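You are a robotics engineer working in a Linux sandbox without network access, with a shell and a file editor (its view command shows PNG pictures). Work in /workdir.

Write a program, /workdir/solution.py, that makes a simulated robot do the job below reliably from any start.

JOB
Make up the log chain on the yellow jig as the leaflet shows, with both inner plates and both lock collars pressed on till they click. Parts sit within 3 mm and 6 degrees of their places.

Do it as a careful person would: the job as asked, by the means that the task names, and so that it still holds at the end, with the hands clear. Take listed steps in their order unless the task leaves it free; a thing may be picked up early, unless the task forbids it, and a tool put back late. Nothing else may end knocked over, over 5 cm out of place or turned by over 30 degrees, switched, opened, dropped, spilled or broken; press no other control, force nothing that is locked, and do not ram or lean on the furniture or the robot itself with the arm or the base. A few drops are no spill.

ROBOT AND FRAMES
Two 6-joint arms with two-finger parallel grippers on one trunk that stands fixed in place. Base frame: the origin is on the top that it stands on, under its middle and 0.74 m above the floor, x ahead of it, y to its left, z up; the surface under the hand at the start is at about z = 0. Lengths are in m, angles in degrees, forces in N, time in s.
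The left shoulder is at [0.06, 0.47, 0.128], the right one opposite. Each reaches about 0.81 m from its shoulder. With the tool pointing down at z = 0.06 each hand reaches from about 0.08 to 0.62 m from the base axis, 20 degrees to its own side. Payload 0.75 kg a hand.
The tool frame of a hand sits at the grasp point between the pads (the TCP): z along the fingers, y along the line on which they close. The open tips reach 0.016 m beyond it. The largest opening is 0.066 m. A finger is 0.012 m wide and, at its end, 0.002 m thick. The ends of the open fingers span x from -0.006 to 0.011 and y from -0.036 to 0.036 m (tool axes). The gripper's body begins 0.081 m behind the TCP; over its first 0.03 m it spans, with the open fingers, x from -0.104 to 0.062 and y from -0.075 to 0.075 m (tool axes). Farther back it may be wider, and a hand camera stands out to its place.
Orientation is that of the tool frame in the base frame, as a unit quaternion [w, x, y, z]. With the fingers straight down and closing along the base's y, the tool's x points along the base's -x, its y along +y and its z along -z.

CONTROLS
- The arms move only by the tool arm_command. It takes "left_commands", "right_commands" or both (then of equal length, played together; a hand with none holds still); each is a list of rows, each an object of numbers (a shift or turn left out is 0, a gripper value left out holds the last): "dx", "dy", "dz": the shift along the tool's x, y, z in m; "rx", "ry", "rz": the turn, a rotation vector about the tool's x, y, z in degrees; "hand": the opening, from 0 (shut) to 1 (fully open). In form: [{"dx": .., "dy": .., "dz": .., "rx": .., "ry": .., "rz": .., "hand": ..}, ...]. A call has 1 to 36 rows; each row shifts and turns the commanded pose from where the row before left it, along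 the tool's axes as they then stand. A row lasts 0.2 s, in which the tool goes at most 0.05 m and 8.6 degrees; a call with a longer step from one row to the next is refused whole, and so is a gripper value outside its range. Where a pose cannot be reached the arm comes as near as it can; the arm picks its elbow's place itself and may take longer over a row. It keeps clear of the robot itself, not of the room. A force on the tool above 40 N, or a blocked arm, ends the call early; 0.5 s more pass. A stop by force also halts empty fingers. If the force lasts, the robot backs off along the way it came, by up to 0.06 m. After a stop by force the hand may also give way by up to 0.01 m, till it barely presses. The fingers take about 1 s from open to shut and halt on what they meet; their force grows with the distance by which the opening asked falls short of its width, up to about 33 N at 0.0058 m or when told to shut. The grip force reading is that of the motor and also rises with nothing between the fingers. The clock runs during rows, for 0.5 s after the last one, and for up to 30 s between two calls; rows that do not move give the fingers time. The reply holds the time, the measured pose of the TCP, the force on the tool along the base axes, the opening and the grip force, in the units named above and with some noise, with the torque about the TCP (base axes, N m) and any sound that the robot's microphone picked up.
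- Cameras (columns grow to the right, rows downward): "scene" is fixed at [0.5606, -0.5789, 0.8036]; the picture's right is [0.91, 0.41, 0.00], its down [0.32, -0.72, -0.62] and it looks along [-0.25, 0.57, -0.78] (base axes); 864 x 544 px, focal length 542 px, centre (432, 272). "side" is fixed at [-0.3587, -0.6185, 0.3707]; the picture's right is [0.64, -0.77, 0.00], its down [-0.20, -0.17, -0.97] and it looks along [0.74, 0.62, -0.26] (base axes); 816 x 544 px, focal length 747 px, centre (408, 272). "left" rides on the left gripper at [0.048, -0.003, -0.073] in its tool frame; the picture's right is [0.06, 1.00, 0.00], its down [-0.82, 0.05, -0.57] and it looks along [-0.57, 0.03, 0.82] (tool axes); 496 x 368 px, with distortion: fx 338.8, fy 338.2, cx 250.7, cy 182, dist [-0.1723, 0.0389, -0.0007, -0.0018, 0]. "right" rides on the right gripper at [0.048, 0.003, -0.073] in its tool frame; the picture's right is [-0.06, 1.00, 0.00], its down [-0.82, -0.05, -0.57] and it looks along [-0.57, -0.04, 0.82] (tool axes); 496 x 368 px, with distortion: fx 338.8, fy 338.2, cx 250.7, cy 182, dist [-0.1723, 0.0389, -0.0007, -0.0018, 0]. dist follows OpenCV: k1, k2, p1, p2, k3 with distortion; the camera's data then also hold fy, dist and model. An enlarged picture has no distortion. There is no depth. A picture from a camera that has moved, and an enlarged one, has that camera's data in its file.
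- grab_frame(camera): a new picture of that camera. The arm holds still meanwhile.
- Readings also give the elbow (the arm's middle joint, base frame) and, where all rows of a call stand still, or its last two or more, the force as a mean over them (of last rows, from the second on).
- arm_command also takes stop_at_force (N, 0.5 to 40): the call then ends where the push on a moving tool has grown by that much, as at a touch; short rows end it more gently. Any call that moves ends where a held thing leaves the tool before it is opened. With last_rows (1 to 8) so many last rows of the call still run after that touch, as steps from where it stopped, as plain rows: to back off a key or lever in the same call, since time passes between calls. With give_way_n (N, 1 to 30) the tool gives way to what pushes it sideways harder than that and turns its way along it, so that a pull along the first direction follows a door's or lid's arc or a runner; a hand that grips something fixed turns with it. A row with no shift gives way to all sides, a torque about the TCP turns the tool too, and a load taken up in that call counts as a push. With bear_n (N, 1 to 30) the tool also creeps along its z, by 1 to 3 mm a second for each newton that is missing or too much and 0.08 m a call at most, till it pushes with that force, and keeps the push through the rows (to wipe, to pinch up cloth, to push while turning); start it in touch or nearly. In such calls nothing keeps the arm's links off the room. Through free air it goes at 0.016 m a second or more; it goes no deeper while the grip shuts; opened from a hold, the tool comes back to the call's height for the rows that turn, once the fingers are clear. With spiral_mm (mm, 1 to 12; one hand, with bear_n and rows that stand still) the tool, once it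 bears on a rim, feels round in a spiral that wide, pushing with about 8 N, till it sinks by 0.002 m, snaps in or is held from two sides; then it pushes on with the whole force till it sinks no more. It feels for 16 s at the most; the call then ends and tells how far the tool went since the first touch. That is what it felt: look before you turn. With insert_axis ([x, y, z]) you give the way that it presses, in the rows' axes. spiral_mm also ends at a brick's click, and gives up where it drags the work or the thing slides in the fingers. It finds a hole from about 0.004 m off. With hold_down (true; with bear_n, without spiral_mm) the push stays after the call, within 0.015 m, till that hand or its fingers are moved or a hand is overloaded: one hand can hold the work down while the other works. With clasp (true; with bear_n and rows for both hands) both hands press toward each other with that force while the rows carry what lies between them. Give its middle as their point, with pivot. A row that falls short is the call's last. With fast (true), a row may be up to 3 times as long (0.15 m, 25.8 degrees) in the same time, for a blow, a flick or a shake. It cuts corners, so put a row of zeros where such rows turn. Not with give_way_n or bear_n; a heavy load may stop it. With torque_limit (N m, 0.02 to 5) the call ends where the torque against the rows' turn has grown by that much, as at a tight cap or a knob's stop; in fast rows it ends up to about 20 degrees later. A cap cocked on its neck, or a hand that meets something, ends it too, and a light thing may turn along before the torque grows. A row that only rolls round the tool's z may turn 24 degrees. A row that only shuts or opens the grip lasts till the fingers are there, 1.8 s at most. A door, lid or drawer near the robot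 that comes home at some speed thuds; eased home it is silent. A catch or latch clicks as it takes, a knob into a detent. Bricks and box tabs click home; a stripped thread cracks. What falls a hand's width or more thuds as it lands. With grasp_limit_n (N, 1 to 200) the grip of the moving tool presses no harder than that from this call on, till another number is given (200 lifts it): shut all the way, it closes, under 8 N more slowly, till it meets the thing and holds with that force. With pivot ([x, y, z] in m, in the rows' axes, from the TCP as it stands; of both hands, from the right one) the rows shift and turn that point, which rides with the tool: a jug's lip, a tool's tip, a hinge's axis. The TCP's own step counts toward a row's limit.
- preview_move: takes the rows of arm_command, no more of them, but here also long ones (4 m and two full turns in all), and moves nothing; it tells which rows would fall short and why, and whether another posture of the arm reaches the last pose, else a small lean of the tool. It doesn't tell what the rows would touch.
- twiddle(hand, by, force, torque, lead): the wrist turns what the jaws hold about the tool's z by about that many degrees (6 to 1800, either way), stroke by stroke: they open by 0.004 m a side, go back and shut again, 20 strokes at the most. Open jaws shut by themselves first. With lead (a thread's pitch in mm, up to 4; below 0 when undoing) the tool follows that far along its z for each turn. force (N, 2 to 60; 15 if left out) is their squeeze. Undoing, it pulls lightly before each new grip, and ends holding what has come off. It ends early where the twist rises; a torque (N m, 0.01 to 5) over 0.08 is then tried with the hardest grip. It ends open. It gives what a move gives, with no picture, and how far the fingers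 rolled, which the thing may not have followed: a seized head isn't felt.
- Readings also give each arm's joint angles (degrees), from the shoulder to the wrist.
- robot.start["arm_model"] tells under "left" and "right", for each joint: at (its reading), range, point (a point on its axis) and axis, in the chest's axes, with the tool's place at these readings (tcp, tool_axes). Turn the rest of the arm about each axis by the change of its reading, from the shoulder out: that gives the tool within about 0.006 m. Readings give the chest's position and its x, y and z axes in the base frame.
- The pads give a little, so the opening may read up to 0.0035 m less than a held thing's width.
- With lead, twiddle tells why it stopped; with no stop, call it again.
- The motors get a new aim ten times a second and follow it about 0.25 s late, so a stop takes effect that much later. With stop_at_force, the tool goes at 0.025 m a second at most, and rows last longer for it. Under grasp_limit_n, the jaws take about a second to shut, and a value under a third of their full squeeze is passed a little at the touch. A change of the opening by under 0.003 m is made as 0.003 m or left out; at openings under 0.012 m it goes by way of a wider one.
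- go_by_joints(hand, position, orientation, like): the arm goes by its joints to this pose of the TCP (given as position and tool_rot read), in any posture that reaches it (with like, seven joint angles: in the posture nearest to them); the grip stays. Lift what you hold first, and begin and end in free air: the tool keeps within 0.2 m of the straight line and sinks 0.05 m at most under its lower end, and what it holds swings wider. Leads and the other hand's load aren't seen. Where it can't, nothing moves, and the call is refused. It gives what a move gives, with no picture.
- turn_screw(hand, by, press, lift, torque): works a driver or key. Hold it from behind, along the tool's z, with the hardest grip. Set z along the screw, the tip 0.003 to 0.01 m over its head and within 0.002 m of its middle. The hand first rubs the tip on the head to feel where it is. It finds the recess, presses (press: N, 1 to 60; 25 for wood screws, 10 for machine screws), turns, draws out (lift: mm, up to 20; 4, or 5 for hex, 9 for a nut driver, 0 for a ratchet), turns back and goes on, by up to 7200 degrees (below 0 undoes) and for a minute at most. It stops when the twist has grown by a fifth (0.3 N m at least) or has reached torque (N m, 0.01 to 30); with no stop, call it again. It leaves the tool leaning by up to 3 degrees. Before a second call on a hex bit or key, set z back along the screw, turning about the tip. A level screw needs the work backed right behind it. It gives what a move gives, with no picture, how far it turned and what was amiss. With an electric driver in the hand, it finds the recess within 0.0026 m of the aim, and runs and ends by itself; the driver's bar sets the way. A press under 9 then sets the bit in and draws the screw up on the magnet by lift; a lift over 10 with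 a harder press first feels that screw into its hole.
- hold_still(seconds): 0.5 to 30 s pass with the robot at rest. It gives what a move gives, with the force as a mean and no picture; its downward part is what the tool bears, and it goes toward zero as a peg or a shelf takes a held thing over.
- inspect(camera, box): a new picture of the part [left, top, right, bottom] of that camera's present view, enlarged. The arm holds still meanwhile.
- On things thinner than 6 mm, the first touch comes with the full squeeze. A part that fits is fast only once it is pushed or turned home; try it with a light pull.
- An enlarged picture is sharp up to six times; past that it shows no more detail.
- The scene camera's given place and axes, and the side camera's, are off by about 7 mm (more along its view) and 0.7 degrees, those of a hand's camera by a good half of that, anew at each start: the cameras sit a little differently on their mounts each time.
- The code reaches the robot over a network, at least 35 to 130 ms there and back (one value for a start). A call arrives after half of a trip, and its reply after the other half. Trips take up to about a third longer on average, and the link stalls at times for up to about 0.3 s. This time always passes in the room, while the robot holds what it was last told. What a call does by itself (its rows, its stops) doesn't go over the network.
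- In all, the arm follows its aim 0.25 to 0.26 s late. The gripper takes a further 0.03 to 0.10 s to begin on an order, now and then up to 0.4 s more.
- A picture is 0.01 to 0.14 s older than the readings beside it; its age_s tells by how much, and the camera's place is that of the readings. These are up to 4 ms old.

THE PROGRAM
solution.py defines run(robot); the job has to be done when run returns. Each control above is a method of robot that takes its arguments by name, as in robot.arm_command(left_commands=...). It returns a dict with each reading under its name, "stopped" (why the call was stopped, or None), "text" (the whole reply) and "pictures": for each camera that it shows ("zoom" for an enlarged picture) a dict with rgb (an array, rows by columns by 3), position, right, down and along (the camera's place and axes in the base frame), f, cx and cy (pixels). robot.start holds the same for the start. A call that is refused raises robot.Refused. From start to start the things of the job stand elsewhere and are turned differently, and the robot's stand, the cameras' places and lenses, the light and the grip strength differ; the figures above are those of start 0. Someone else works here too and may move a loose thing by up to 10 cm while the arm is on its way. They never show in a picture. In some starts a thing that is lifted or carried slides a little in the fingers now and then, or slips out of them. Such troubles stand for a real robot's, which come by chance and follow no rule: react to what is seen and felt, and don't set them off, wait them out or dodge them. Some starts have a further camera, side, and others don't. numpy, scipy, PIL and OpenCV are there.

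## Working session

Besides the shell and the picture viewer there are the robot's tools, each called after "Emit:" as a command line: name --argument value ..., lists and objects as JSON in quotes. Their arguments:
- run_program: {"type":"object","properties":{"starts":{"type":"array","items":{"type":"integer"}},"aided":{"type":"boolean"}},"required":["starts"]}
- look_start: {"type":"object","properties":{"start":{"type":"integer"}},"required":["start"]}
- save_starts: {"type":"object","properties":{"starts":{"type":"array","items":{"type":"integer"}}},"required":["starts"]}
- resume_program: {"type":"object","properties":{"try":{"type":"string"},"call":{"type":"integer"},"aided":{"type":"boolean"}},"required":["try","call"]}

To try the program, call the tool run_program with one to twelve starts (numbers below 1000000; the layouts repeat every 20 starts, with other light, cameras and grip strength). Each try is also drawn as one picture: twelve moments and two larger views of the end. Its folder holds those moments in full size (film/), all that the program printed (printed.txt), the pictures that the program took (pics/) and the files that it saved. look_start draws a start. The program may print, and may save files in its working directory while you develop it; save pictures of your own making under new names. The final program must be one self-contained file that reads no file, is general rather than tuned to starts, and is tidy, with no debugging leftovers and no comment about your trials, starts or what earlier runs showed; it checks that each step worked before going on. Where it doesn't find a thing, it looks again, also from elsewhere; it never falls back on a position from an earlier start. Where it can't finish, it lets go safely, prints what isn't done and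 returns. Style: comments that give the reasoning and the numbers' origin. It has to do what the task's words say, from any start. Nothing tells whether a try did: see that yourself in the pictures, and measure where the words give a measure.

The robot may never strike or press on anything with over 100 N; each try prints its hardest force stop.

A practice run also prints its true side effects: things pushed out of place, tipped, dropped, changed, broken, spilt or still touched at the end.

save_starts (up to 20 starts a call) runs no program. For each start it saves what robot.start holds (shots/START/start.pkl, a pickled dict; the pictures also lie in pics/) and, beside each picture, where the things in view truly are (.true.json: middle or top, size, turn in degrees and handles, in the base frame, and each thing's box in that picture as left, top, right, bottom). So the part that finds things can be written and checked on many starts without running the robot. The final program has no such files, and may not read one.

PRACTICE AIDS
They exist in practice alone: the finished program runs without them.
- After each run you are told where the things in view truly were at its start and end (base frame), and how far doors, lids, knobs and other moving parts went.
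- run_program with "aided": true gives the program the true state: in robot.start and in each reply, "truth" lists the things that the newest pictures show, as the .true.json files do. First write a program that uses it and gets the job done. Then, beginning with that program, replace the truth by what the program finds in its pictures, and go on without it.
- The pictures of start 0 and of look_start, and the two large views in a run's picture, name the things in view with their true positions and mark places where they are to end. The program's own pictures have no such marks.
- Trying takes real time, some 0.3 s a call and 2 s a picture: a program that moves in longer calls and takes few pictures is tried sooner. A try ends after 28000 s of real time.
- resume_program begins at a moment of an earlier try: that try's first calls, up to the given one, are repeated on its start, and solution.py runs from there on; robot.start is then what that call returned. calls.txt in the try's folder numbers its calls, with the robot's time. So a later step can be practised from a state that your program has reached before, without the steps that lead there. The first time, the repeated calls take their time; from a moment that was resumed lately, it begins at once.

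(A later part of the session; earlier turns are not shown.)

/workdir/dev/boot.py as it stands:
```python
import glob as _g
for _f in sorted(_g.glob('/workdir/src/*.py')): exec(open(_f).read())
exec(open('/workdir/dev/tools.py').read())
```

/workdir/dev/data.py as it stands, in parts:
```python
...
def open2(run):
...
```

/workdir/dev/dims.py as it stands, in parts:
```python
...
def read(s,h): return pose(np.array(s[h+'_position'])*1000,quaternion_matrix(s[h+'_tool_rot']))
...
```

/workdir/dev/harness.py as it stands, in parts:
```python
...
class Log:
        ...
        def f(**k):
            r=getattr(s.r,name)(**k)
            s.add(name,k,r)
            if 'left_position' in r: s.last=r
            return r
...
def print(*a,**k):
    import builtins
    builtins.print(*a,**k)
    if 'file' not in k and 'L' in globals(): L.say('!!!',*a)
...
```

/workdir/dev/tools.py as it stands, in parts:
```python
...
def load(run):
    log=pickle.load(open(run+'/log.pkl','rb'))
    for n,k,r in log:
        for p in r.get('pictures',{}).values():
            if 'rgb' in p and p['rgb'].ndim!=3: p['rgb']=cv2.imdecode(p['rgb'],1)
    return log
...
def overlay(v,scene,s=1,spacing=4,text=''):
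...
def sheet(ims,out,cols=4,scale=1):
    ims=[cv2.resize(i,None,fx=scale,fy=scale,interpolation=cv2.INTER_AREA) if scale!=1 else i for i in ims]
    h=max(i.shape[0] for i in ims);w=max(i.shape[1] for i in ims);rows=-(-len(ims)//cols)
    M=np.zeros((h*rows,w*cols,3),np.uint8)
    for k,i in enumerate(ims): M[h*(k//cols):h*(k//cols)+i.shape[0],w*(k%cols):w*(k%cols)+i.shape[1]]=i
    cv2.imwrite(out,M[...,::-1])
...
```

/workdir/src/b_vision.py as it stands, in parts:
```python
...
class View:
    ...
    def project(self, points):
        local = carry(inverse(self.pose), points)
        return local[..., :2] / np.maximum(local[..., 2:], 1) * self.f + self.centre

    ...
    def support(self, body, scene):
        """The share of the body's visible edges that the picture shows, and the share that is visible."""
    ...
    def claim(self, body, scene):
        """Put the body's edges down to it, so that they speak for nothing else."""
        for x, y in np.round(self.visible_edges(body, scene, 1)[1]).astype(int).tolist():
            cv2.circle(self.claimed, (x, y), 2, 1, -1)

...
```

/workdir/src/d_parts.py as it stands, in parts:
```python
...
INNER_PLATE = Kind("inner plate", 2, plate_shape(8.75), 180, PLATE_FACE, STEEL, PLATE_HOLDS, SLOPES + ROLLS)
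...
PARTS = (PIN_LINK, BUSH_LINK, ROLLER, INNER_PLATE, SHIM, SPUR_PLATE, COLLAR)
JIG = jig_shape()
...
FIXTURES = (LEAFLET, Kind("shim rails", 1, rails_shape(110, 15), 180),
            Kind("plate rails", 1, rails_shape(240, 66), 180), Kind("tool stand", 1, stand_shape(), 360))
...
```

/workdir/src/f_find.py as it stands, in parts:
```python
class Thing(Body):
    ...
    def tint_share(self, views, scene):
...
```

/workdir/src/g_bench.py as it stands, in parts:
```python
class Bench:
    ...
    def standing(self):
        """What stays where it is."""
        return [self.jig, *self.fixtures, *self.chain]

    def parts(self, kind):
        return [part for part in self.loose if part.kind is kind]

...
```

```bash
cd /workdir; grep -n -E "advance|!!!|##|verify|found" runs/017_start1/trace.txt | cut -c1-170; tail -60 runs/017_start1/trace.txt | cut -c1-200
```

```text
3:80 104s === advance pin link 1
8:86 170s !!! pin link: it isn't between the fingers
9:87 171s === advance pin link 1
10:89 174s found [(array([149., 277.,  28.]), 0, 0.85)]
34:115 219s  verify 0.80 [0.16 0.78 0.68] [ 0.13 -0.04 -0.04]
35:115 219s === advance bush link 2
57:139 258s  verify 0.62 [-0.73 -0.29  0.56] [ 0.77 -0.16  0.05]
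58:139 258s === advance bush link 1
81:166 307s  verify 0.66 [ 0.35 -0.68 -0.43] [-0.33 -0.46 -0.12]
82:166 307s === advance roller 4
103:188 339s  verify 0.76 [ 0.14  0.02 -2.32] [-0.53  0.82 -0.13]
104:188 339s === advance roller 3
125:212 372s  verify 0.75 [ 0.92 -0.86 -0.94] [-0.11 -0.05  0.06]
126:212 372s === advance roller 2
147:236 408s  verify 0.75 [ 0.21  0.16 -1.74] [-0.91  0.61  0.04]
148:236 408s === advance roller 1
169:260 449s  verify 0.77 [-0.82  0.45 -1.16] [-0.49 -0.63 -0.24]
170:260 449s === advance inner plate 2
179:271 462s   ## stopped in row 5 (right hand): the held thing left the tool; the commanded pose is now the measured one []
180:272 465s !!! inner plate: stopped in row 5 (right hand): the held thing left the tool; the commanded pose is now the measured one
182:274 468s === advance inner plate 2
183:276 470s found [(array([ 355., -151.,    5.]), 0, 0.68), (array([ 227., -157.,    3.]), 0, 0.79)]
208:306 518s   ## None ['heard: snap']
215:313 526s  verify 0.71 [-0.06 -0.38  0.44] [ 0.18 -0.7   0.61]
216:313 526s === advance inner plate 1
219:315 532s !!! inner plate: it isn't where it was
220:315 532s === advance inner plate 1
221:317 537s found [(array([ 352., -161.,   17.]), 0, 0.61)]
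234:336 570s === advance inner plate 1
243:349 593s   ## stopped in row 6 (left hand): the held thing left the tool; the commanded pose is now the measured one []
244:350 596s !!! inner plate: stopped in row 6 (left hand): the held thing left the tool; the commanded pose is now the measured one
246:351 597s === advance inner plate 1
247:355 606s found [(array([199.,  38.,   7.]), 1, 0.74)]
260:371 628s   ## stopped in row 11 (left hand): the held thing left the tool; the commanded pose is now the measured one []
263:376 636s  verify 0.75 [-0.32 -0.13  2.06] [ 0.09  1.01 -0.3 ]
264:376 636s !!! inner plate: it hasn't gone home
265:376 636s === advance inner plate 1
268:378 638s !!! inner plate: it isn't where it was
269:378 638s === advance inner plate 1
270:420 736s found [(array([ 446., -403.,    2.]), 0, 0.52)]
273:422 742s !!! inner plate: it isn't where it was
274:422 742s !!! real 1442 cpu 148
313 526s  verify 0.71 [-0.06 -0.38  0.44] [ 0.18 -0.7   0.61]
313 526s === advance inner plate 1
313 526s grip 3.84 right [ 355. -151.    5.] lean 0 partlean 0 gap 41.60 tips 0.34 q [ 48.  36.  87.  -0.  55. 136.] cpu 0.11
315 532s  close [('lock c', 0.92, 436.5, -76.6, 6.0, 0), ('spur p', -0.35, 443.8, -161.3, 17.5, 0)]
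315 532s !!! inner plate: it isn't where it was
315 532s === advance inner plate 1
317 537s found [(array([ 352., -161.,   17.]), 0, 0.61)]
317 537s grip 3.52 right [ 352. -161.   17.] lean 0 partlean 0 gap 41.60 tips 11.56 q [ 48.  34.  87.  -0.  56. -43.] cpu 0.09
319 542s  close [('lock c', 0.73, 437.1, -76.0, 6.0, 0), ('inner ', 0.65, 352.6, -160.5, 14.0, 0)]
319 542s grip 3.52 right [ 353. -160.   14.] lean 0 partlean 0 gap 41.60 tips 9.00 q [ 48.  34.  87.  -0.  56. -43.] cpu 0.08
323 551s  settle 0.97
325 553s  lower short 0.22 miss 1.06 F [-0.2  0.5  1.9]
326 554s  gap 0 -> 31.20 32.4
328 556s  in hand 0.83 [ 4.13 -0.02 11.2 ] [ -0.23   0.18 -57.3 ] gap 31.20
328 556s placing None
328 556s spot [218.  24.  16.] 0 cpu 0.20
331 564s  settle 0.18
334 568s  lower short 0.89 miss 0.40 F [-0.2  0.   8.3]
335 569s  gap 38.60 -> 39.00 0.0
336 570s === advance inner plate 1
336 570s grip 0.05 left [216.  20.   2.] lean 0 partlean 0 gap 41.60 tips 0.00 q [-72.  43.  73.   2.  63.  49.] cpu 0.01
339 580s  close [('shim', 0.79, 245.5, -14.6, 1.0, 0), ('inner ', 0.8, 215.9, 21.8, 2.0, 0)]
339 580s grip 0.04 left [216.  22.   2.] lean 0 partlean 0 gap 41.60 tips -0.00 q [-72.  43.  74.   2.  63.  48.] cpu 0.01
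342 587s  settle 0.37
345 590s  lower short 1.20 miss 0.84 F [ 1.3 -2.6  8.9]
346 591s  gap 0 -> 31.20 33.0
348 593s  in hand 0.86 [ 4.6  -0.05 16.24] [  0.14   0.29 -57.29] gap 31.20
348 593s placing (np.float64(0.02), array([354., 136.,  47.]))
349 593s   ## stopped in row 6 (left hand): the held thing left the tool; the commanded pose is now the measured one []
350 596s !!! inner plate: stopped in row 6 (left hand): the held thing left the tool; the commanded pose is now the measured one
351 597s  gap 38.60 -> 39.00 0.1
351 597s === advance inner plate 1
355 606s found [(array([199.,  38.,   7.]), 1, 0.74)]
355 606s grip 0.04 left [199.  38.   7.] lean 1 partlean 1 gap 41.60 tips 1.50 q [-73.  39.  80.   3.  61.  44.] cpu 0.01
357 610s  close [('shim', 0.79, 246.0, -15.0, 1.0, 0), ('inner ', 0.8, 196.1, 36.0, 2.0, 0)]
357 610s grip 0.04 left [196.  36.   2.] lean 0 partlean 0 gap 41.60 tips -0.00 q [-74.  40.  80.   2.  61.  44.] cpu 0.01
360 617s  settle 0.50
364 620s  lower short 1.31 miss 1.14 F [ 0.3  1.4 10.5]
365 622s  gap 0 -> 31.20 33.0
367 623s  in hand 0.85 [ 5.22 -0.05 16.07] [  0.03   0.15 -57.3 ] gap 31.20
367 623s placing (np.float64(0.02), array([354., 136.,  47.]))
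369 628s  settle 1.40
370 628s  in hand 0.81 [ 5.22 -0.05 16.07] [  0.03   0.15 -57.3 ] gap 31.20
370 628s  chain 0.68 [0.7  0.   0.65] drift [-0.32 -0.04  0.44] [ 0.29 -0.1  -0.05]
370 628s  sight off [ 1.57 -0.54 26.7   1.29 -0.54 26.49]
371 628s   ## stopped in row 11 (left hand): the held thing left the tool; the commanded pose is now the measured one []
373 633s  gap 38.60 -> 39.00 0.0
376 636s  chain 0.65 [0.91 0.   0.7 ] drift [0.04 0.26 0.23] [ 0.12 -0.08  0.01]
376 636s  verify 0.75 [-0.32 -0.13  2.06] [ 0.09  1.01 -0.3 ]
376 636s !!! inner plate: it hasn't gone home
376 636s === advance inner plate 1
376 636s grip 0.04 left [354. 137.  51.] lean 1 partlean 1 gap 41.60 tips 46.25 q [-50.  35.  79.   3.  68.  41.] cpu 0.01
378 638s  close []
378 638s !!! inner plate: it isn't where it was
378 638s === advance inner plate 1
420 736s found [(array([ 446., -403.,    2.]), 0, 0.52)]
420 736s grip 3.57 right [ 446. -403.    2.] lean 0 partlean 0 gap 41.60 tips 0.00 q [ 11.  29.  99.  -0.  50. -84.] cpu 0.06
422 742s  close []
422 742s !!! inner plate: it isn't where it was
422 742s !!! real 1442 cpu 148
```

```bash
cd /workdir; sed -n 184,428p src/b_vision.py; cat tmp/v1.py
```

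```text
class View:
    """An undistorted picture and the pose of its camera (x right, y down, z along)."""

    def __init__(self, picture, at, table=None):
        self.rgb, self.pose = picture["rgb"], at
        self.table = table                   # the table's colour in this camera
        # Pixel centres lie at half numbers in the camera's data, at whole ones in the array.
        self.f, self.centre = picture["f"], np.array([picture["cx"], picture["cy"]]) - 0.5
        self.size = np.array(self.rgb.shape[1::-1])
        smooth = cv2.GaussianBlur(self.rgb.astype(np.float32), (0, 0), 0.7)
        self.gx = cv2.Sobel(smooth, cv2.CV_32F, 1, 0, scale=1 / 8)
        self.gy = cv2.Sobel(smooth, cv2.CV_32F, 0, 1, scale=1 / 8)
        # Most of a picture is flat, so the median gradient measures its grain.
        self.grain = max(float(np.median(np.linalg.norm(self.gx[::3, ::3], axis=2))), 0.5)
        self.blinds = []                     # bodies that only hide: the fingers
        self.claimed = np.zeros(self.rgb.shape[:2], np.uint8)        # edges that are accounted for
        self.blurred = {}

    @property
    def eye(self):
        return self.pose[:3, 3]

    def project(self, points):
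        local = carry(inverse(self.pose), points)
        return local[..., :2] / np.maximum(local[..., 2:], 1) * self.f + self.centre

    def rays(self, pixels):
        flat = (np.asarray(pixels, float) - self.centre) / self.f
        return np.concatenate([flat, np.ones_like(flat[..., :1])], axis=-1) @ self.pose[:3, :3].T

    def on_level(self, pixels, z):
        rays = self.rays(pixels)
        return self.eye + rays * ((z - self.pose[2, 3]) / rays[..., 2:])

    def from_above(self, corner, size, z, step=1.0):
        """The picture laid on a level: an array indexed [x, y] from that corner on,
        and which of it the camera sees past the fingers."""
        first = carry(inverse(self.pose), [*corner, z])
        local = (first + step * np.arange(size[0])[:, None, None] * self.pose[0, :3]).astype(np.float32) \
            + (step * np.arange(size[1])[:, None] * self.pose[1, :3]).astype(np.float32)
        pixels = local[..., :2] / np.maximum(local[..., 2:], 1) * np.float32(self.f) + self.centre.astype(np.float32)
        free = np.ones(self.rgb.shape[:2], np.uint8)
        for blind in self.blinds:
            for _, _, corners, *_ in blind.shape.solids:
                outline = cv2.convexHull(self.project(blind.placed(corners)).astype(np.int32))
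                cv2.polylines(cv2.fillConvexPoly(free, outline, 0), [outline], True, 0, 5)
        if step not in self.blurred:
            fineness = step * self.f / np.linalg.norm(self.eye - self.on_level(self.centre, 0))
            self.blurred[step] = cv2.GaussianBlur(self.rgb, (0, 0), max(0.6, 0.5 * fineness)).astype(np.float32)
        return (cv2.remap(self.blurred[step], pixels, None, cv2.INTER_LINEAR, borderMode=cv2.BORDER_REPLICATE),
                cv2.remap(free, pixels, None, cv2.INTER_NEAREST) > 0)

    def footprint(self, area, margin=0):
        """The rectangle of an area that a hand's camera sees, without the far and slanting part."""
        corners = self.on_level(np.array([[0, 0], [1, 0], [1, 0.7], [0, 0.7]]) * self.size, 0)[:, :2]
        return np.clip([corners.min(axis=0) - margin, corners.max(axis=0) + margin], *area)

    def table_colour(self, area):
        image, seen = self.from_above(area[0], ((area[1] - area[0]) / 5).astype(int), 0, 5)
        return np.median(image[seen], axis=0)

    def holds(self, pixels, border=3):
        return np.all((pixels > border) & (pixels < self.size - 1 - border), axis=-1)

    def visible_edges(self, body, scene, spacing=5):
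        """Points of the body's edges that the camera can see, about so many pixels
        apart: in the body's frame, in the picture, their normals there, and what
        share they are of those that it would see with nothing in the way."""
        eye = self.eye
        own_eye = carry(inverse(body.pose), eye)
        points, tangents = body.shape.edges_from(own_eye)
        every = max(1, round(spacing * np.linalg.norm(own_eye) / self.f))
        points, tangents = points[::every], tangents[::every]
        facing = ~body.shape.hides(points, own_eye)
        world = body.placed(points)
        pixels = self.project(world)
        seen = np.flatnonzero(facing & self.holds(pixels))
        for other in scene:
            if other is not body and other.may_hide(body, eye):
                seen = seen[~other.hides(world[seen], eye)]
        for blind in self.blinds:
            seen = seen[~blind.hides(world[seen], eye, margin=0.6)]
        along = unit(self.project(carry(body.pose, points[seen] + 0.1 * tangents[seen])) - pixels[seen])
        return points[seen], pixels[seen], along[:, ::-1] * (1, -1), len(seen) / max(facing.sum(), 1)

    def contrast(self, pixels, normals, reach):
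        """How steeply the colour changes across an edge, in units of the grain,
        at each half pixel along its normal."""
        offsets = np.arange(-2 * reach, 2 * reach + 1) / 2
        along = normals[:, ::-1] * (-1, 1)
        line = pixels[:, None] + offsets[:, None] * normals[:, None]
        gx = gy = 0
        for shift in (-2, 0, 2):
            where = (line + shift * along[:, None]).astype(np.float32)
            gx = gx + cv2.remap(self.gx, where, None, cv2.INTER_CUBIC) / 3
            gy = gy + cv2.remap(self.gy, where, None, cv2.INTER_CUBIC) / 3
        across, lengthwise = (np.linalg.norm(gx * d[:, None, :1] + gy * d[:, None, 1:], axis=2)
                              for d in (normals, along))
        return offsets, across / self.grain, lengthwise / self.grain

    def edge_candidates(self, pixels, normals, reach):
        """For each point the four likeliest edges along its normal: offset and weight."""
        offsets, across, lengthwise = self.contrast(pixels, normals, reach)
        before, peak, after = across[:, :-2], across[:, 1:-1], across[:, 2:]
        found = (peak > before) & (peak >= after)
        where = offsets[1:-1] + 0.25 * (after - before) / np.maximum(2 * peak - before - after, 1e-6) * found
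        # An edge counts half at 2.5 grains, and less if it runs across the model's.
        strength = np.maximum(peak - 1.5 * lengthwise[:, 1:-1], 0) * found
        weight = strength ** 3 / (strength ** 3 + 2.5 ** 3)
        best = np.argsort(-weight * np.exp(-(where / reach) ** 2), axis=1)[:, :4]
        return np.take_along_axis(where, best, 1), np.take_along_axis(weight, best, 1)

    def support(self, body, scene):
        """The share of the body's visible edges that the picture shows, and the share that is visible."""
        _, pixels, normals, visible = self.visible_edges(body, scene)
        if len(pixels) < 8:
            return 0.0, 0.0
        where, weight = self.edge_candidates(pixels, normals, 3)
        hits = np.max(weight * np.exp(-0.5 * (where / 0.9) ** 2), axis=1)
        hits *= self.claimed[tuple(np.round(pixels).astype(int).T[::-1])] == 0
        # The four directions count about alike, so long straight sides can't outvote the rest.
        directions = np.round(np.arctan2(*normals.T) / (45 * DEG)).astype(int) % 4
        counts = np.bincount(directions, minlength=4) + len(hits) / 100
        return float(np.average(np.bincount(directions, hits, 4) / counts, weights=counts ** 0.3)), visible

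    def claim(self, body, scene):
        """Put the body's edges down to it, so that they speak for nothing else."""
        for x, y in np.round(self.visible_edges(body, scene, 1)[1]).astype(int).tolist():
            cv2.circle(self.claimed, (x, y), 2, 1, -1)

    def tinted(self, rgb, tint):
        """Which of these colours have the tint: ranges of red over green and of green
        over blue, as logarithms and taken against the table, which undoes the colour cast."""
        chroma = -np.diff(np.log(rgb + 8.0) - np.log(self.table + 8.0))
        return np.all((chroma > np.array(tint)[:, 0]) & (chroma < np.array(tint)[:, 1]), axis=-1) | (rgb[..., 1] > 245)

    def colours(self, points):
        return cv2.remap(self.rgb, self.project(points).astype(np.float32)[None], None, cv2.INTER_LINEAR)[0]


def fit(views, scene, free, used=None, reaches=(8, 3)):
    """Move what is free until the edges of the bodies in `used` (default: the
    scene) lie on the pictures'. `free` maps a body, or a view for its camera,
    to the information matrix of its present pose. Returns the information
    that the pictures alone gave, six rows for each of `free` in turn."""
    start = {thing: thing.pose.copy() for thing in free}
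    columns = {thing: slice(6 * i, 6 * i + 6) for i, thing in enumerate(free)}
    prior = block_diag(*free.values())
    gained = np.zeros_like(prior)
    for reach in reaches:
        found = []
        for view, body in itertools.product(views, scene if used is None else used):
            points, pixels, normals, _ = view.visible_edges(body, scene)
            if not len(points):
                continue
            to_camera = inverse(view.pose) @ body.pose
            local = carry(to_camera, points)
            pull = np.c_[normals, -np.sum(normals * local[:, :2], axis=1) / local[:, 2]] * view.f / local[:, 2:]
            slope = np.zeros((len(points), len(prior)))
            if view in free:
                slope[:, columns[view]] = -np.c_[pull, np.cross(local, pull)]
            if body in free:
                own = pull @ to_camera[:3, :3]
                slope[:, columns[body]] = np.c_[own, np.cross(points, own)]
            found.append((slope, *view.edge_candidates(pixels, normals, reach)))
        if not found:
            break
        slope, where, weight = map(np.vstack, zip(*found))
        drift = np.concatenate([six(inverse(start[thing]) @ thing.pose) for thing in free])
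        step = np.zeros(len(prior))
        # Each point is shared out among its candidates, ever more narrowly.
        for width in np.geomspace(reach / 2, max(0.6, reach / 8), 12):
            share = weight * np.exp(-0.5 * ((where - (slope @ step)[:, None]) / width) ** 2)
            share /= share.sum(axis=1, keepdims=True) + 0.25
            # Neighbouring points err together, so each counts as good to twice the width.
            share /= (2 * width) ** 2
            gained = slope.T @ (slope * share.sum(axis=1)[:, None])
            step = np.linalg.solve(gained + prior, slope.T @ np.sum(share * where, axis=1) - prior @ drift)
        for thing in free:
            thing.pose = thing.pose @ pose(step[columns[thing]][:3], step[columns[thing]][3:])
    return gained


class Sweep:
    """A search for shapes over a rectangle of the table, on a grid of the given step."""

    def __init__(self, view, area, step, margin):
        self.view, self.step, self.margin = view, step, math.ceil(margin / step)
        self.corner = area[0]
        self.size = np.ceil((area[1] - area[0]) / step).astype(int) + 1
        self.middle = np.r_[area.mean(axis=0), 0]
        self.fields = {}

    def field(self, z):
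        """The picture's edges laid on a level, as complex numbers of at most unit size
        at twice their normal's angle: those along a model's edge add up, others cancel."""
        if z not in self.fields:
            image, seen = self.view.from_above(self.corner - self.margin * self.step,
                                               self.size + 2 * self.margin, z, self.step)
            slopes = cv2.Sobel(image, cv2.CV_32F, 0, 1) + 1j * cv2.Sobel(image, cv2.CV_32F, 1, 0)
            field = np.einsum("ijk,ijk->ij", slopes, slopes)
            # An edge counts half where it is three times as steep as the wood's usual grain.
            usual = np.median(np.abs(field[seen][::3])) if seen.any() else 0
            self.fields[z] = (field / (np.abs(field) + 9 * usual + 10) * seen).astype(np.complex64)
        return self.fields[z]

    def match(self, kind, stance):
        """At each place of the grid, the share of the kind's edges that the picture shows."""
        shape = kind.shape
        eye = self.view.eye - self.middle
        points, tangents = shape.edges_from(carry(inverse(stance), eye))
        every = max(1, len(points) // 100)
        points, tangents = points[::every], tangents[::every]
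        seen = ~shape.hides(points, carry(inverse(stance), eye))
        points, tangents = carry(stance, points[seen]), tangents[seen] @ stance[:3, :3].T
        # Points slide along their line of sight on to a few levels.
        rays = (eye - points) / (eye - points)[:, 2:]
        levels = np.round(points[:, 2] / (4 * self.step)) * 4 * self.step
        cells = np.round((points + rays * (levels - points[:, 2])[:, None])[:, :2] / self.step).astype(int)
        along = unit((tangents - rays * tangents[:, 2:])[:, :2])
        weights = -(along @ (1, -1j)).astype(np.complex64) ** 2
        total = np.zeros(self.size, np.complex64)
        # With their mean taken off, the wood's parallel lines score nothing; nor would a rail's.
        weights -= weights.mean() * bool(kind.holds)
        for z, (i, j), weight in zip(levels, np.clip(cells + self.margin, 0, 2 * self.margin), weights):
            total += self.field(z)[i:i + self.size[0], j:j + self.size[1]] * weight
        return total.real / len(points)

    def candidates(self, kind, stances, count):
        """The best matches that lie apart: score and pose."""
        scores, which = np.zeros(self.size, np.float32), np.zeros(self.size, int)
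        for i, stance in enumerate(stances):
            match = self.match(kind, stance)
            which[match > scores] = i
            scores = np.maximum(scores, match)
        if kind.tint:
            image, _ = self.view.from_above(self.corner, self.size, 8, self.step)
            near = cv2.blur(self.view.tinted(image, kind.tint).astype(np.float32), (int(2 * kind.radius / self.step),) * 2)
            scores *= np.minimum(near / 0.12, 1)
        for _ in range(count):
            i, j = np.unravel_index(scores.argmax(), scores.shape)
            if scores[i, j] < 0.2:
                return
            yield pose([*(self.corner + self.step * np.array([i, j])), 0]) @ stances[which[i, j]]
            scores[max(i - 5, 0):i + 6, max(j - 5, 0):j + 6] = 0
exec(open('/workdir/dev/boot.py').read());exec(open('dev/data.py').read())
run=sys.argv[1];log,notes,V,jig=open2(run);K={k.name:k for k in PARTS};ims=[]
for i in map(int,sys.argv[2:]):
    v=V[i];sc=[jig];held=None
    for n in notes:
        if n[0]==i and n[1]=='held': held=Body(K[n[2]].shape,v.blinds[0].pose@n[3])
    im=overlay(v,[held],1,5,str(i)) if held else v.rgb
    v.rgb=im
    if held: v.blinds.append(held)
    for n in notes:
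        if n[0]==i and n[1]=='chain':
            for b in v.blinds: b.pose=n[2]@inverse(v.pose)@b.pose
            v.pose=n[2];sc+=[Body(K[k].shape,p) for k,p in n[3]]
    ims.append(overlay(v,sc,1,5,str(i)))
sheet(ims,'tmp/a.png',3,0.62 if max(i.shape[1] for i in ims)>700 else 1)
```

```bash
cd /workdir; sed -n 24,62p runs/017_start0/trace.txt | cut -c1-170; echo; sed -n 3,30p runs/017_start6/trace.txt | cut -c1-170;  sed -n 46,68p runs/017_start6/trace.txt | cut -c1-170
```

```text
103 192s === advance bush link 2
103 192s grip 0.04 left [219.  23.  17.] lean 0 partlean 0 gap 41.60 tips 0.00 q [-71.  44.  72.   1.  63. -53.] cpu 0.04
105 194s  close [('bush l', 0.68, 219.5, 21.4, 17.5, 0)]
105 194s grip 0.04 left [220.  21.  18.] lean 0 partlean 0 gap 41.60 tips -0.00 q [-71.  44.  72.   0.  63. -53.] cpu 0.04
109 204s  settle 1.02
113 207s  lower short 0.84 miss 0.30 F [-0.4  0.6  8.4]
114 208s  gap 0 -> 31.30 33.0
116 210s  in hand 0.62 [ 4.27 -0.04 15.34] [ -0.3   -0.12 -57.29] gap 31.30
116 210s placing (np.float64(0.03), array([353.,  44.,  16.]))
118 216s  settle 2.84
119 216s  in hand 0.64 [ 4.27 -0.04 15.34] [ -0.3   -0.12 -57.29] gap 31.30
119 216s  chain 0.75 [0.] drift [ 0.09 -0.84 -0.2 ] [-0.01 -0.03 -0.01]
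119 216s  sight off [ 2.5   1.99 59.39  2.2   2.   59.42]
120 219s  settle 0.26
121 219s  in hand 0.62 [ 4.27 -0.04 15.34] [ -0.3   -0.12 -57.29] gap 31.30
121 219s  chain 0.75 [0.67] drift [-0.   -0.82 -0.27] [ 0.11 -0.02 -0.05]
121 219s  sight off [-0.2   0.03 54.52  0.04  0.02 54.66]
125 223s  lower short 1.55 miss 0.53 F [-0.4  2.   4.8]
126 225s  lower short 16.48 miss 0.73 F [-1.2  5.  19.2]
127 229s  wiggle 3 at [ 0.57 -0.29 16.22] F [-2.9  4.9 16.6]
128 232s  wiggle 4.50 at [ 1.27 -0.68 15.78] F [-2.3  3.6 16.5]
128 232s !!! bush link: it stops 16 mm short
129 234s === advance bush link 2
129 234s placing (np.float64(0.03), array([353.,  44.,  16.]))
131 237s  settle 2.34
132 237s  in hand 0.63 [ 3.98  0.03 14.17] [ 13.48   0.41 -55.69] gap 31.30
132 237s  chain 0.82 [0.] drift [0.   0.13 0.24] [-0.    0.05  0.  ]
132 237s  sight off [ 2.16  1.55 67.59  2.2  -0.34 51.9 ]
134 243s  settle 0.41
135 243s  in hand 0.69 [ 3.98  0.03 14.17] [ 13.48   0.41 -55.69] gap 31.30
135 243s  chain 0.71 [0.67] drift [0.25 0.1  0.23] [-0.    0.14  0.  ]
135 243s  sight off [-0.21  0.4  56.11  0.04  0.39 56.03]
137 246s  lower short 0.01 miss 0.26 F [ 2.3 -2.   1.5]
141 250s  lower short -1.01 miss 0.61 F [ 1.8 -1.5  0.8]
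145 254s  lower short 0.61 miss 0.38 F [-0.2  0.3  5.9]
146 256s  gap 38.60 -> 38.20 0.0
149 260s  chain 0.70 [0.83] drift [0.19 0.04 0.54] [-0.09  0.02  0.04]
149 260s  verify 0.70 [-0.66  0.12  0.71] [-0.07  0.6  -0.1 ]
149 260s === advance bush link 1

80 102s === advance pin link 1
80 102s grip 4.11 left [ 98. 106.  28.] lean 20 partlean 0 gap 20.90 tips 44.59 q [-74.  19. 105. -18.  42.  63.] cpu 0.19
82 161s  close [('pin li', 0.84, 98.5, 106.3, 28.5, 0)]
82 161s grip 4.10 left [ 99. 106.  29.] lean 20 partlean 0 gap 20.90 tips 45.00 q [-73.  19. 105. -18.  43.  63.] cpu 0.10
84 166s  settle 0.67
86 168s  lower short -0.57 miss 1.58 F [ 0.9 -0.2  2.7]
87 169s  gap 0 -> 10.10 33.0
89 171s  in hand 0.77 [ 23.2  -32.99  58.1 ] [-19.68   0.03 -53.81] gap 10.10
89 171s placing (np.float64(1.1), array([299.,  40.,  12.]))
91 181s  settle 1.19
92 181s  in hand 0.79 [ 23.2  -32.99  58.1 ] [-19.68   0.03 -53.81] gap 10.10
92 181s  chain 0.72 [] drift [-0.03  0.1  -0.52] [0.2  0.14 0.07]
92 181s  sight off [-0.87 -0.83  9.13 -0.7  -0.83  9.65]
95 190s  settle 0.25
96 190s  in hand 0.81 [ 23.39 -32.76  58.08] [-19.76  -0.19 -53.78] gap 10.10
96 190s  chain 0.71 [] drift [ 0.03 -0.15 -0.59] [0.24 0.17 0.09]
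96 190s  sight off [-0.49  0.5   6.98 -0.2   0.5   6.74]
101 205s  settle 0.50
102 205s  in hand 0.83 [ 23.39 -32.76  58.08] [-19.76  -0.19 -53.78] gap 10.10
102 205s  chain 0.73 [] drift [-0.08  0.1  -0.5 ] [0.23 0.14 0.01]
102 205s  sight off [ 0.54 -0.28  7.88  0.38 -0.28  7.64]
104 207s  lower short 4.14 miss 1.18 F [-0.4  1.2  8.1]
105 211s  wiggle 3 at [ 0.11 -0.83  3.84] F [-0.6 -1.   8.5]
106 214s  wiggle 4.50 at [-0.38 -0.94  3.24] F [0.4 0.  5.5]
106 214s !!! pin link: it stops 3 mm short
107 216s === advance pin link 1
107 216s placing (np.float64(1.1), array([299.,  40.,  12.]))
109 220s  settle 1.38
125 244s === advance bush link 2
125 244s grip 0.20 left [331. 257.  20.] lean 1 partlean 1 gap 41.60 tips -0.00 q [-41.  25. 104.   4.  50.  17.] cpu 0.04
127 246s  close [('lock c', 0.7, 372.5, 173.6, 6.0, 0), ('bush l', 0.66, 331.6, 256.3, 17.5, 0)]
127 246s grip 0.02 left [332. 256.  18.] lean 0 partlean 0 gap 41.60 tips -0.00 q [-40.  25. 104.   2.  50.  19.] cpu 0.04
129 251s  settle 0.75
132 254s  lower short 0.94 miss 1.46 F [-0.2  0.2  9.4]
133 256s  gap 0 -> 31.30 33.2
135 257s  in hand 0.58 [ 3.54  0.06 15.72] [ -0.72  -0.14 -57.29] gap 31.30
135 257s placing (np.float64(0.02), array([299., 106.,  16.]))
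137 262s  settle 1.97
138 262s  in hand 0.62 [ 3.54  0.06 15.72] [ -0.72  -0.14 -57.29] gap 31.30
138 262s  chain 0.80 [0.] drift [-0.08 -0.77  0.13] [ 0.03 -0.04 -0.01]
138 262s  sight off [-1.57  0.3  56.84 -1.87  0.29 56.67]
140 268s  settle 0.37
141 268s  in hand 0.63 [ 3.54  0.06 15.72] [ -0.72  -0.14 -57.29] gap 31.30
141 268s  chain 0.76 [0.] drift [-0.22 -0.81  0.18] [ 0.07 -0.09 -0.05]
141 268s  sight off [ 0.23  0.35 55.13  0.19  0.35 55.14]
145 272s  lower short 1.80 miss 0.88 F [0.2 2.5 5.1]
146 275s  lower short 15.70 miss 0.98 F [-3.5  6.4 21.2]
147 278s  wiggle 3 at [ 0.36 -0.71 15.34] F [-4.7  6.3 21.9]
148 281s  wiggle 4.50 at [ 0.43 -0.8  15.17] F [-3.2  6.  21.5]
148 281s !!! bush link: it stops 15 mm short
149 283s === advance bush link 2
```

```bash
cd /workdir; sed -n 269,318p runs/017_start2/trace.txt | cut -c1-190; echo; sed -n 111,120p runs/017_start6/trace.txt | cut -c1-190;  sed -n 256,268p runs/017_start6/trace.txt | cut -c1-190; sed -n 153,182p src/b_vision.py
```

```text
378 668s === advance shim 1
378 668s grip 2.26 right [114. -19.   1.] lean 10 partlean 0 gap 34.40 tips 0.00 q [74. 39. 80. 17. 62. 79.] cpu 0.20
380 672s  close [('shim', 0.89, 114.0, -16.7, 1.0, 0)]
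380 672s grip 2.26 right [114. -17.   1.] lean 10 partlean 0 gap 34.40 tips 0.00 q [74. 40. 80. 17. 62. 79.] cpu 0.11
383 679s  settle 0.36
386 682s  lower short 1.48 miss 0.13 F [ 0.6 -1.1  8.5]
387 683s  gap 0 -> 0.00 22.9
388 684s  gap 34.40 -> 33.80 0.0
388 684s !!! shim: the fingers closed to 0 mm
389 687s === advance shim 1
389 687s grip 3.39 right [114. -16.   1.] lean 20 partlean 0 gap 34.40 tips 0.00 q [  71.   41.   79.   28.   64. -109.] cpu 0.41
391 693s  close [('shim', 0.75, 117.3, -4.6, 1.0, 0)]
391 693s grip 2.26 right [117.  -5.   1.] lean 10 partlean 0 gap 34.40 tips -0.00 q [74. 42. 76. 17. 64. 78.] cpu 0.14
394 704s  settle 0.23
397 707s  lower short 1.76 miss 0.44 F [ 0.2 -2.   9. ]
398 708s  gap 0 -> 0.00 26.0
399 710s  gap 34.40 -> 33.60 0.1
399 710s !!! shim: the fingers closed to 0 mm
400 712s === advance shim 1
400 712s grip 3.39 right [117.  -4.   0.] lean 20 partlean 0 gap 34.40 tips -0.00 q [  71.   43.   75.   28.   66. -109.] cpu 0.50
402 719s  close [('shim', 0.69, 117.5, -0.7, 1.0, 0)]
402 719s grip 3.39 right [118.  -1.   1.] lean 20 partlean 0 gap 34.40 tips 0.00 q [  71.   44.   74.   28.   67. -109.] cpu 0.26
406 728s  settle 0.30
410 731s  lower short 2.56 miss 0.85 F [ 0.  -3.1  8.9]
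411 733s  gap 0 -> 23.70 33.0
413 734s  in hand 0.48 [ 7.91 -0.01 15.98] [-21.64  -0.11 -53.05] gap 23.70
413 734s placing (np.float64(1.24), array([339.,  -9.,  51.]))
415 744s  settle 2.16
416 744s  in hand 0.65 [ 7.91 -0.01 15.98] [-21.64  -0.11 -53.05] gap 23.70
416 744s  chain 0.50 [0.   0.68 0.  ] drift [-0.3   0.02  0.02] [-0.04 -0.3  -0.01]
416 744s  sight off [-0.37  2.15 24.1 ]
418 751s  settle 0.43
419 751s  in hand 0.67 [ 7.91 -0.01 15.98] [-21.64  -0.11 -53.05] gap 23.70
419 751s  chain 0.51 [0.   0.66 0.  ] drift [-0.38  0.16  0.06] [-0.01 -0.3  -0.08]
419 751s  sight off [-0.13 -0.63 21.87]
421 753s  lower short 0.43 miss 0.57 F [-0.1  0.7  0.9]
423 756s  lower short -0.04 miss 0.43 F [-1.   0.9  4.6]
424 757s  gap 31.40 -> 31.70 0.1
427 760s  chain 0.42 [0.74 0.74 0.63] drift [-0.19  0.06 -0.09] [-0.   -0.16  0.02]
427 760s  verify 0.65 [-0.26 -0.04 -0.2 ] [-0.17 -2.74  0.07]
427 760s === advance spur plate 1
427 760s grip 0.68 right [ 457. -252.   16.] lean 1 partlean 1 gap 65.60 tips 13.63 q [26. 46. 66.  7. 68. 97.] cpu 0.02
429 764s  close [('lock c', 0.76, 465.7, -167.1, 6.0, 0), ('spur p', -0.42, 429.9, -283.1, 14.0, 0)]
429 764s !!! spur plate: it isn't where it was
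429 764s === advance spur plate 1
429 764s grip 0.35 right [ 430. -283.   14.] lean 0 partlean 0 gap 65.60 tips 9.00 q [ 25.  40.  77.   6.  64. -80.] cpu 0.01
431 771s  close [('spur p', 0.58, 430.7, -282.7, 14.0, 0)]
431 771s grip 0.35 right [ 431. -283.   14.] lean 0 partlean 0 gap 65.60 tips 9.00 q [ 25.  40.  76.   6.  64. -80.] cpu 0.01
433 775s  settle 0.39
435 778s  lower short -1.15 miss 0.35 F [1.2 0.2 1.8]

200 365s === advance roller 4
200 365s grip 0.00 right [199. -28.  11.] lean 1 partlean 1 gap 38 tips 11.13 q [71. 38. 80.  1. 62. -6.] cpu 0.06
203 373s  close [('roller', 0.67, 195.4, -29.0, 13.5, 0), ('shim', 0.74, 250.8, -39.8, 1.0, 0)]
203 373s grip 0.00 right [195. -29.  13.] lean 0 partlean 0 gap 38 tips 14.00 q [72. 38. 81.  0. 61. -7.] cpu 0.03
205 377s  settle 0.84
206 377s !!! roller: it isn't between the fingers
207 379s === advance roller 4
209 381s found [(array([134., -64.,  13.]), 0, 1.79), (array([  96., -122.,   13.]), 0, 1.64), (array([202., 123.,   9.]), 1, 0.75), (array([176.,  65.,  13.]), 0, 0.62)]
209 381s grip 0.01 left [202. 123.   9.] lean 1 partlean 1 gap 38 tips 9.04 q [-68.  29.  96.   1.  54.  -1.] cpu 0.05
212 389s  close [('roller', 0.68, 197.4, 118.3, 13.5, 0)]
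358 616s === advance inner plate 1
358 616s grip 4.86 right [ 214. -240.   12.] lean 11 partlean 13 gap 41.60 tips 12.62 q [ 51.  18. 112.   5.  59. -18.] cpu 0.16
360 619s  close [('inner ', 0.71, 209.8, -241.5, 14.0, 0)]
360 619s grip 3.80 right [ 210. -242.   14.] lean 0 partlean 0 gap 41.60 tips 12.00 q [ 54.   9. 124.  -0.  47. -11.] cpu 0.08
362 623s  settle 0.61
363 623s !!! inner plate: it isn't between the fingers
364 625s === advance inner plate 1
370 640s found [(array([ 212., -242.,   15.]), 32, 0.55)]
370 640s grip 6.30 right [ 212. -242.   15.] lean 31 partlean 32 gap 41.60 tips 2.41 q [ 35.  22. 114.  26.  66. -52.] cpu 0.07
372 645s  close [('inner ', 0.72, 211.6, -240.3, 14.0, 0)]
372 645s grip 3.80 right [ 212. -240.   14.] lean 0 partlean 0 gap 41.60 tips 12.00 q [ 54.   9. 124.  -0.  47. -14.] cpu 0.09
375 652s  settle 0.51
377 654s  settle 0.44
class Room:
    """The bodies that a hand has to keep clear of."""

    def __init__(self, bodies):
        self.cloud = np.vstack([np.empty((0, 3)), *(body.placed(body.shape.cloud) for body in bodies)])
        self.planes, boxes = [], []
        for body in bodies:
            for planes, _, corners, *_ in body.shape.solids:
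                self.planes.append(planes @ inverse(body.pose))
                boxes.append([body.placed(corners).min(axis=0), body.placed(corners).max(axis=0)])
        self.boxes = np.reshape(boxes, (-1, 2, 3))

    def clearance(self, bodies, enough=20, floor=0.0):
        """What doesn't rise above the floor is left out: the fingertips may come down on that."""
        least = enough
        for body in bodies:
            points = body.placed(body.shape.cloud)
            low, high = points.min(axis=0) - max(least, 1), points.max(axis=0) + max(least, 1)
            low[2] = max(low[2], floor + 1.2)
            near = np.all((self.boxes[:, 0] < high) & (self.boxes[:, 1] > low), axis=1)
            for planes in itertools.compress(self.planes, near):
                least = min(least, (planes[:, :3] @ points.T + planes[:, 3:]).max(axis=0).min())
            if near.any():
                least = body.distance(self.cloud[np.all((self.cloud < high) & (self.cloud > low), axis=1)], least)
        return least


def lowest(bodies):
    return min(body.placed(body.shape.corners)[:, 2].min() for body in bodies)
```

```bash
cd /workdir; cat dev/data.py dev/tools.py dev/boot.py; grep -c wiggle runs/017_start*/trace.txt; grep -h -B1 -A1 wiggle runs/017_start{0,1,2}/trace.txt | cut -c1-120 | head -40
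```

```text
def runs13(): return sorted(glob.glob('/workdir/runs/01[23]_start*'),key=lambda r:int(r.split('start')[1]))
def open_run(run):
    log=load(run);notes=pickle.load(open(run+'/notes.pkl','rb'))
    class R: start=log[0][2]
    arms={}
    for n in notes:
        if n[1]=='errors':
            a=Arm(R,n[2]);a.adopt(n[3]);arms[n[2]]=a;jig=n[4]
    return log,notes,arms,jig
def hand_view(log,a,i,q):
    v=View(log[i][2]['pictures']['zoom'],a.tool(q)@a.mount);v.q=q;v.blinds=[Body(finger_shape(66),a.tool(q))];return v
def true_jig(truth):
    t=[t for t in truth if t['name']=='sanding arbor'][0]
    return pose([t['centre'][0]*1000+50,t['centre'][1]*1000+400,0],-Z*90*DEG)
def true_body(t):
    c=np.array(t['centre'])*1000;S=SHAPES[t['name']];mid=(S.corners.min(0)+S.corners.max(0))/2
    b=Body(S,pose(c,Z*t['yaw']*DEG)@pose(-mid));b.name=t['name'];b.tilt=t['tilt']
    if t['tilt']==0: b.pose[2,3]=t['foot_top_z'][0]*1000
    return b
def all_truth(log,notes):
    seen={}
    for t in log[0][2]['truth']+sum([n[2] for n in notes if n[1]=='scene'],[]): seen[t['name'],round(t['centre'][0]*1000),round(t['centre'][1]*1000)]=t
    return list(seen.values())
def true_jig(truth):
    t=[t for t in truth if t['name']=='sanding arbor'][0]
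    return pose([t['centre'][0]*1000+50,t['centre'][1]*1000+405,0],-Z*90*DEG)
def scene_views(log,notes):
    return [View(p,camera_pose(p)) for p in [log[n[0]][2]['pictures']['zoom'] for n in notes if n[1]=='scene']]
NAME={'pin link':PIN_LINK,'bush link':BUSH_LINK,'chain roller':ROLLER,'inner plate':INNER_PLATE,'brass shim':SHIM,'spur plate':SPUR_PLATE,'lock collar':COLLAR}
SHAPES={k:v.shape for k,v in NAME.items()}
def middle(kind,T): return carry(T,(kind.shape.corners.min(0)+kind.shape.corners.max(0))/2)
def open2(run):
    log=load(run);notes=pickle.load(open(run+'/notes.pkl','rb'));tab={n[2]:n[5] for n in notes if n[1]=='errors'};V={}
    st=[n[6] for n in notes if n[1]=='errors']
    for n in notes:
        if n[1]=='look':
            v=View(log[n[0]][2]['pictures']['zoom'],n[3],tab.get(n[2]));v.blinds=[Body(finger_shape(round(n[5],1)),n[4])];v.side=n[2];V[n[0]]=v
        if n[1]=='scene':
            v=View(log[n[0]][2]['pictures']['zoom'],n[2],st[0] if st else None);v.side='scene';V[n[0]]=v
    jig=[Body(JIG,n[4]) for n in notes if n[1]=='errors']
    return log,notes,V,jig[0] if jig else None
def survey_views(notes,V):
    out=[]
    for n in notes:
        if n[1]=='errors': out+=[V[i] for i in V if n[0]<i<=n[0]+15 and V[i].side==n[2]][:7]
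    return out
import pickle,glob,os,sys
np.set_printoptions(precision=2,suppress=True,linewidth=200)
def load(run):
    log=pickle.load(open(run+'/log.pkl','rb'))
    for n,k,r in log:
        for p in r.get('pictures',{}).values():
            if 'rgb' in p and p['rgb'].ndim!=3: p['rgb']=cv2.imdecode(p['rgb'],1)
    return log
def given(p): return pose(np.array(p['position'])*1000,nearest_rotation(np.c_[p['right'],p['down'],p['along']]))
def overlay(v,scene,s=1,spacing=4,text=''):
    im=cv2.resize(v.rgb,None,fx=s,fy=s,interpolation=cv2.INTER_CUBIC).copy()
    for b in list(scene):
        _,px,nn,_=v.visible_edges(b,scene,spacing)
        if not len(px): continue
        wh,w=v.edge_candidates(px,nn,3); g=np.max(w*np.exp(-.5*(wh/.9)**2),axis=1)
        for p,x in zip((px+.5)*s-.5,g): cv2.circle(im,(int(p[0]*16),int(p[1]*16)),int(10+3*s),(0,255,0) if x>.4 else (255,0,0),-1,16,4)
    cv2.putText(im,text,(3,14),0,.45,(255,255,0),1,16)
    return im
def sheet(ims,out,cols=4,scale=1):
    ims=[cv2.resize(i,None,fx=scale,fy=scale,interpolation=cv2.INTER_AREA) if scale!=1 else i for i in ims]
    h=max(i.shape[0] for i in ims);w=max(i.shape[1] for i in ims);rows=-(-len(ims)//cols)
    M=np.zeros((h*rows,w*cols,3),np.uint8)
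    for k,i in enumerate(ims): M[h*(k//cols):h*(k//cols)+i.shape[0],w*(k%cols):w*(k%cols)+i.shape[1]]=i
    cv2.imwrite(out,M[...,::-1])
def rectify(v,z,x0,x1,y0,y1,res):
    xs=np.arange(x1,x0,-res);ys=np.arange(y1,y0,-res)
    P=np.stack(np.broadcast_arrays(xs[:,None],ys[None],z),-1)
    return cv2.remap(v.rgb,v.project(P).astype(np.float32),None,cv2.INTER_CUBIC)
import glob as _g
for _f in sorted(_g.glob('/workdir/src/*.py')): exec(open(_f).read())
exec(open('/workdir/dev/tools.py').read())
runs/017_start0/trace.txt:3
runs/017_start1/trace.txt:1
runs/017_start2/trace.txt:2
runs/017_start6/trace.txt:9
126 225s  lower short 16.48 miss 0.73 F [-1.2  5.  19.2]
127 229s  wiggle 3 at [ 0.57 -0.29 16.22] F [-2.9  4.9 16.6]
128 232s  wiggle 4.50 at [ 1.27 -0.68 15.78] F [-2.3  3.6 16.5]
128 232s !!! bush link: it stops 16 mm short
--
523 818s  lower short 2.93 miss 1.40 F [-0.1 -0.1  9. ]
524 821s  wiggle 3 at [ 0.19  0.32 -3.68] F [1.8 3.3 1.2]
525 822s  lower short 0.01 miss 0.45 F [-1.2 -0.2  5.2]
--
161 298s  lower short 18.77 miss 5.17 F [-3.5  8.  18.2]
162 302s  wiggle 3 at [ 0.53  0.45 -2.06] F [ 2.4 -3.8  3.5]
163 303s  gap 23.40 -> 23.40 0.2
--
371 657s  lower short 3.90 miss 0.74 F [-2.8 -0.6  8.2]
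372 661s  wiggle 3 at [-0.11 -0.47 -5.  ] F [2.1 2.9 0.3]
374 663s  lower short -0.27 miss 0.58 F [0.1 0.4 6.5]
--
492 856s  lower short 3.36 miss 1.01 F [ 2.1  2.5 11.1]
493 859s  wiggle 3 at [-0.26 -0.67 -5.15] F [4.2 4.7 1.6]
494 861s  lower short 0.14 miss 0.21 F [1.2 1.2 6.1]
```

```bash
cd /workdir; cat >> dev/data.py <<'E'
def state(run,call):
    """bench snapshot at or before a call"""
    class L0: pass
    SH=[JIG,*PARTS,*FIXTURES,*[k.shape for k in PARTS+FIXTURES],*[h for k in PARTS for h in k.holds]]
    class Up(pickle.Unpickler):
        def persistent_load(s,i): return None if i=='L' else globals()[i[1:]] if isinstance(i,str) else SH[i]
    n=max(k for k in (int(f.split('_')[-1][:-4]) for f in glob.glob(run+'/state_*.pkl')) if k<=call)
    return Up(open(f'{run}/state_{n}.pkl','rb')).load()
E
cat > tmp/d1.py <<'E'
exec(open('/workdir/dev/boot.py').read());exec(open('dev/data.py').read())
ims=[]
for run,c in (('runs/017_start1',378),('runs/017_start6',363)):
    log,notes,V,jig=open2(run);B=state(run,c);v=V[c]
    p=min(B.parts(INNER_PLATE),key=lambda p:np.linalg.norm(v.project(p.middle)-v.size/2))
    if c==363:
        n=[n for n in notes if n[1]=='loose' and n[0]<=c][-1]
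        p.pose=min([q[1] for q in n[2] if q[0]=='inner plate'],key=lambda q:np.linalg.norm(q[:3,3]-p.middle))
    sc=B.standing()
    print(p.middle,v.support(p,sc),p.tint_share([v],sc))
    ims.append(v.rgb.copy());ims.append(overlay(v,[p],1,5))
    for b in sc: v.claim(b,sc)
    print(v.support(p,sc))
sheet(ims,'tmp/a.png',2,0.8)
E
OPENBLAS_NUM_THREADS=1 python3 tmp/d1.py
```

```text
Traceback (most recent call last):
  File "/workdir/tmp/d1.py", line 5, in <module>
    p=min(B.parts(INNER_PLATE),key=lambda p:np.linalg.norm(v.project(p.middle)-v.size/2))
ValueError: min() iterable argument is empty
```

View /workdir/tmp/a.png

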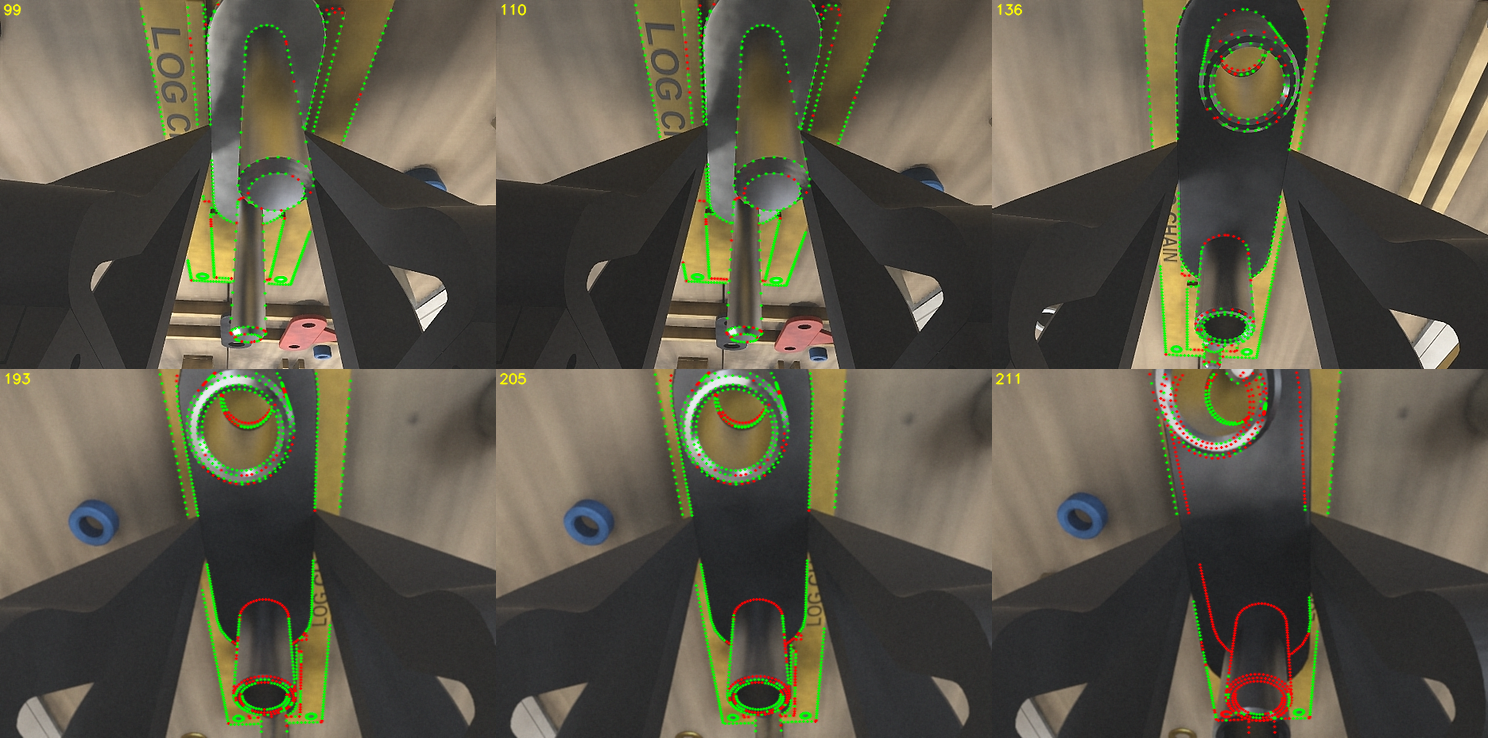

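```bash
cd /workdir; sed -i 's/B=state(run,c)/B=state(run,c-1)/' tmp/d1.py; OPENBLAS_NUM_THREADS=1 python3 tmp/d1.py
```

```text
[354.05 136.76  51.36] (0.7377433387249778, np.float64(0.9163346613545816)) 1.0
(0.18025184252559698, np.float64(0.9163346613545816))
[ 209.78 -241.51   14.  ] (0.1428144674354378, np.float64(0.8088578088578089)) 1.0
(0.13904073611338325, np.float64(0.8088578088578089))
```

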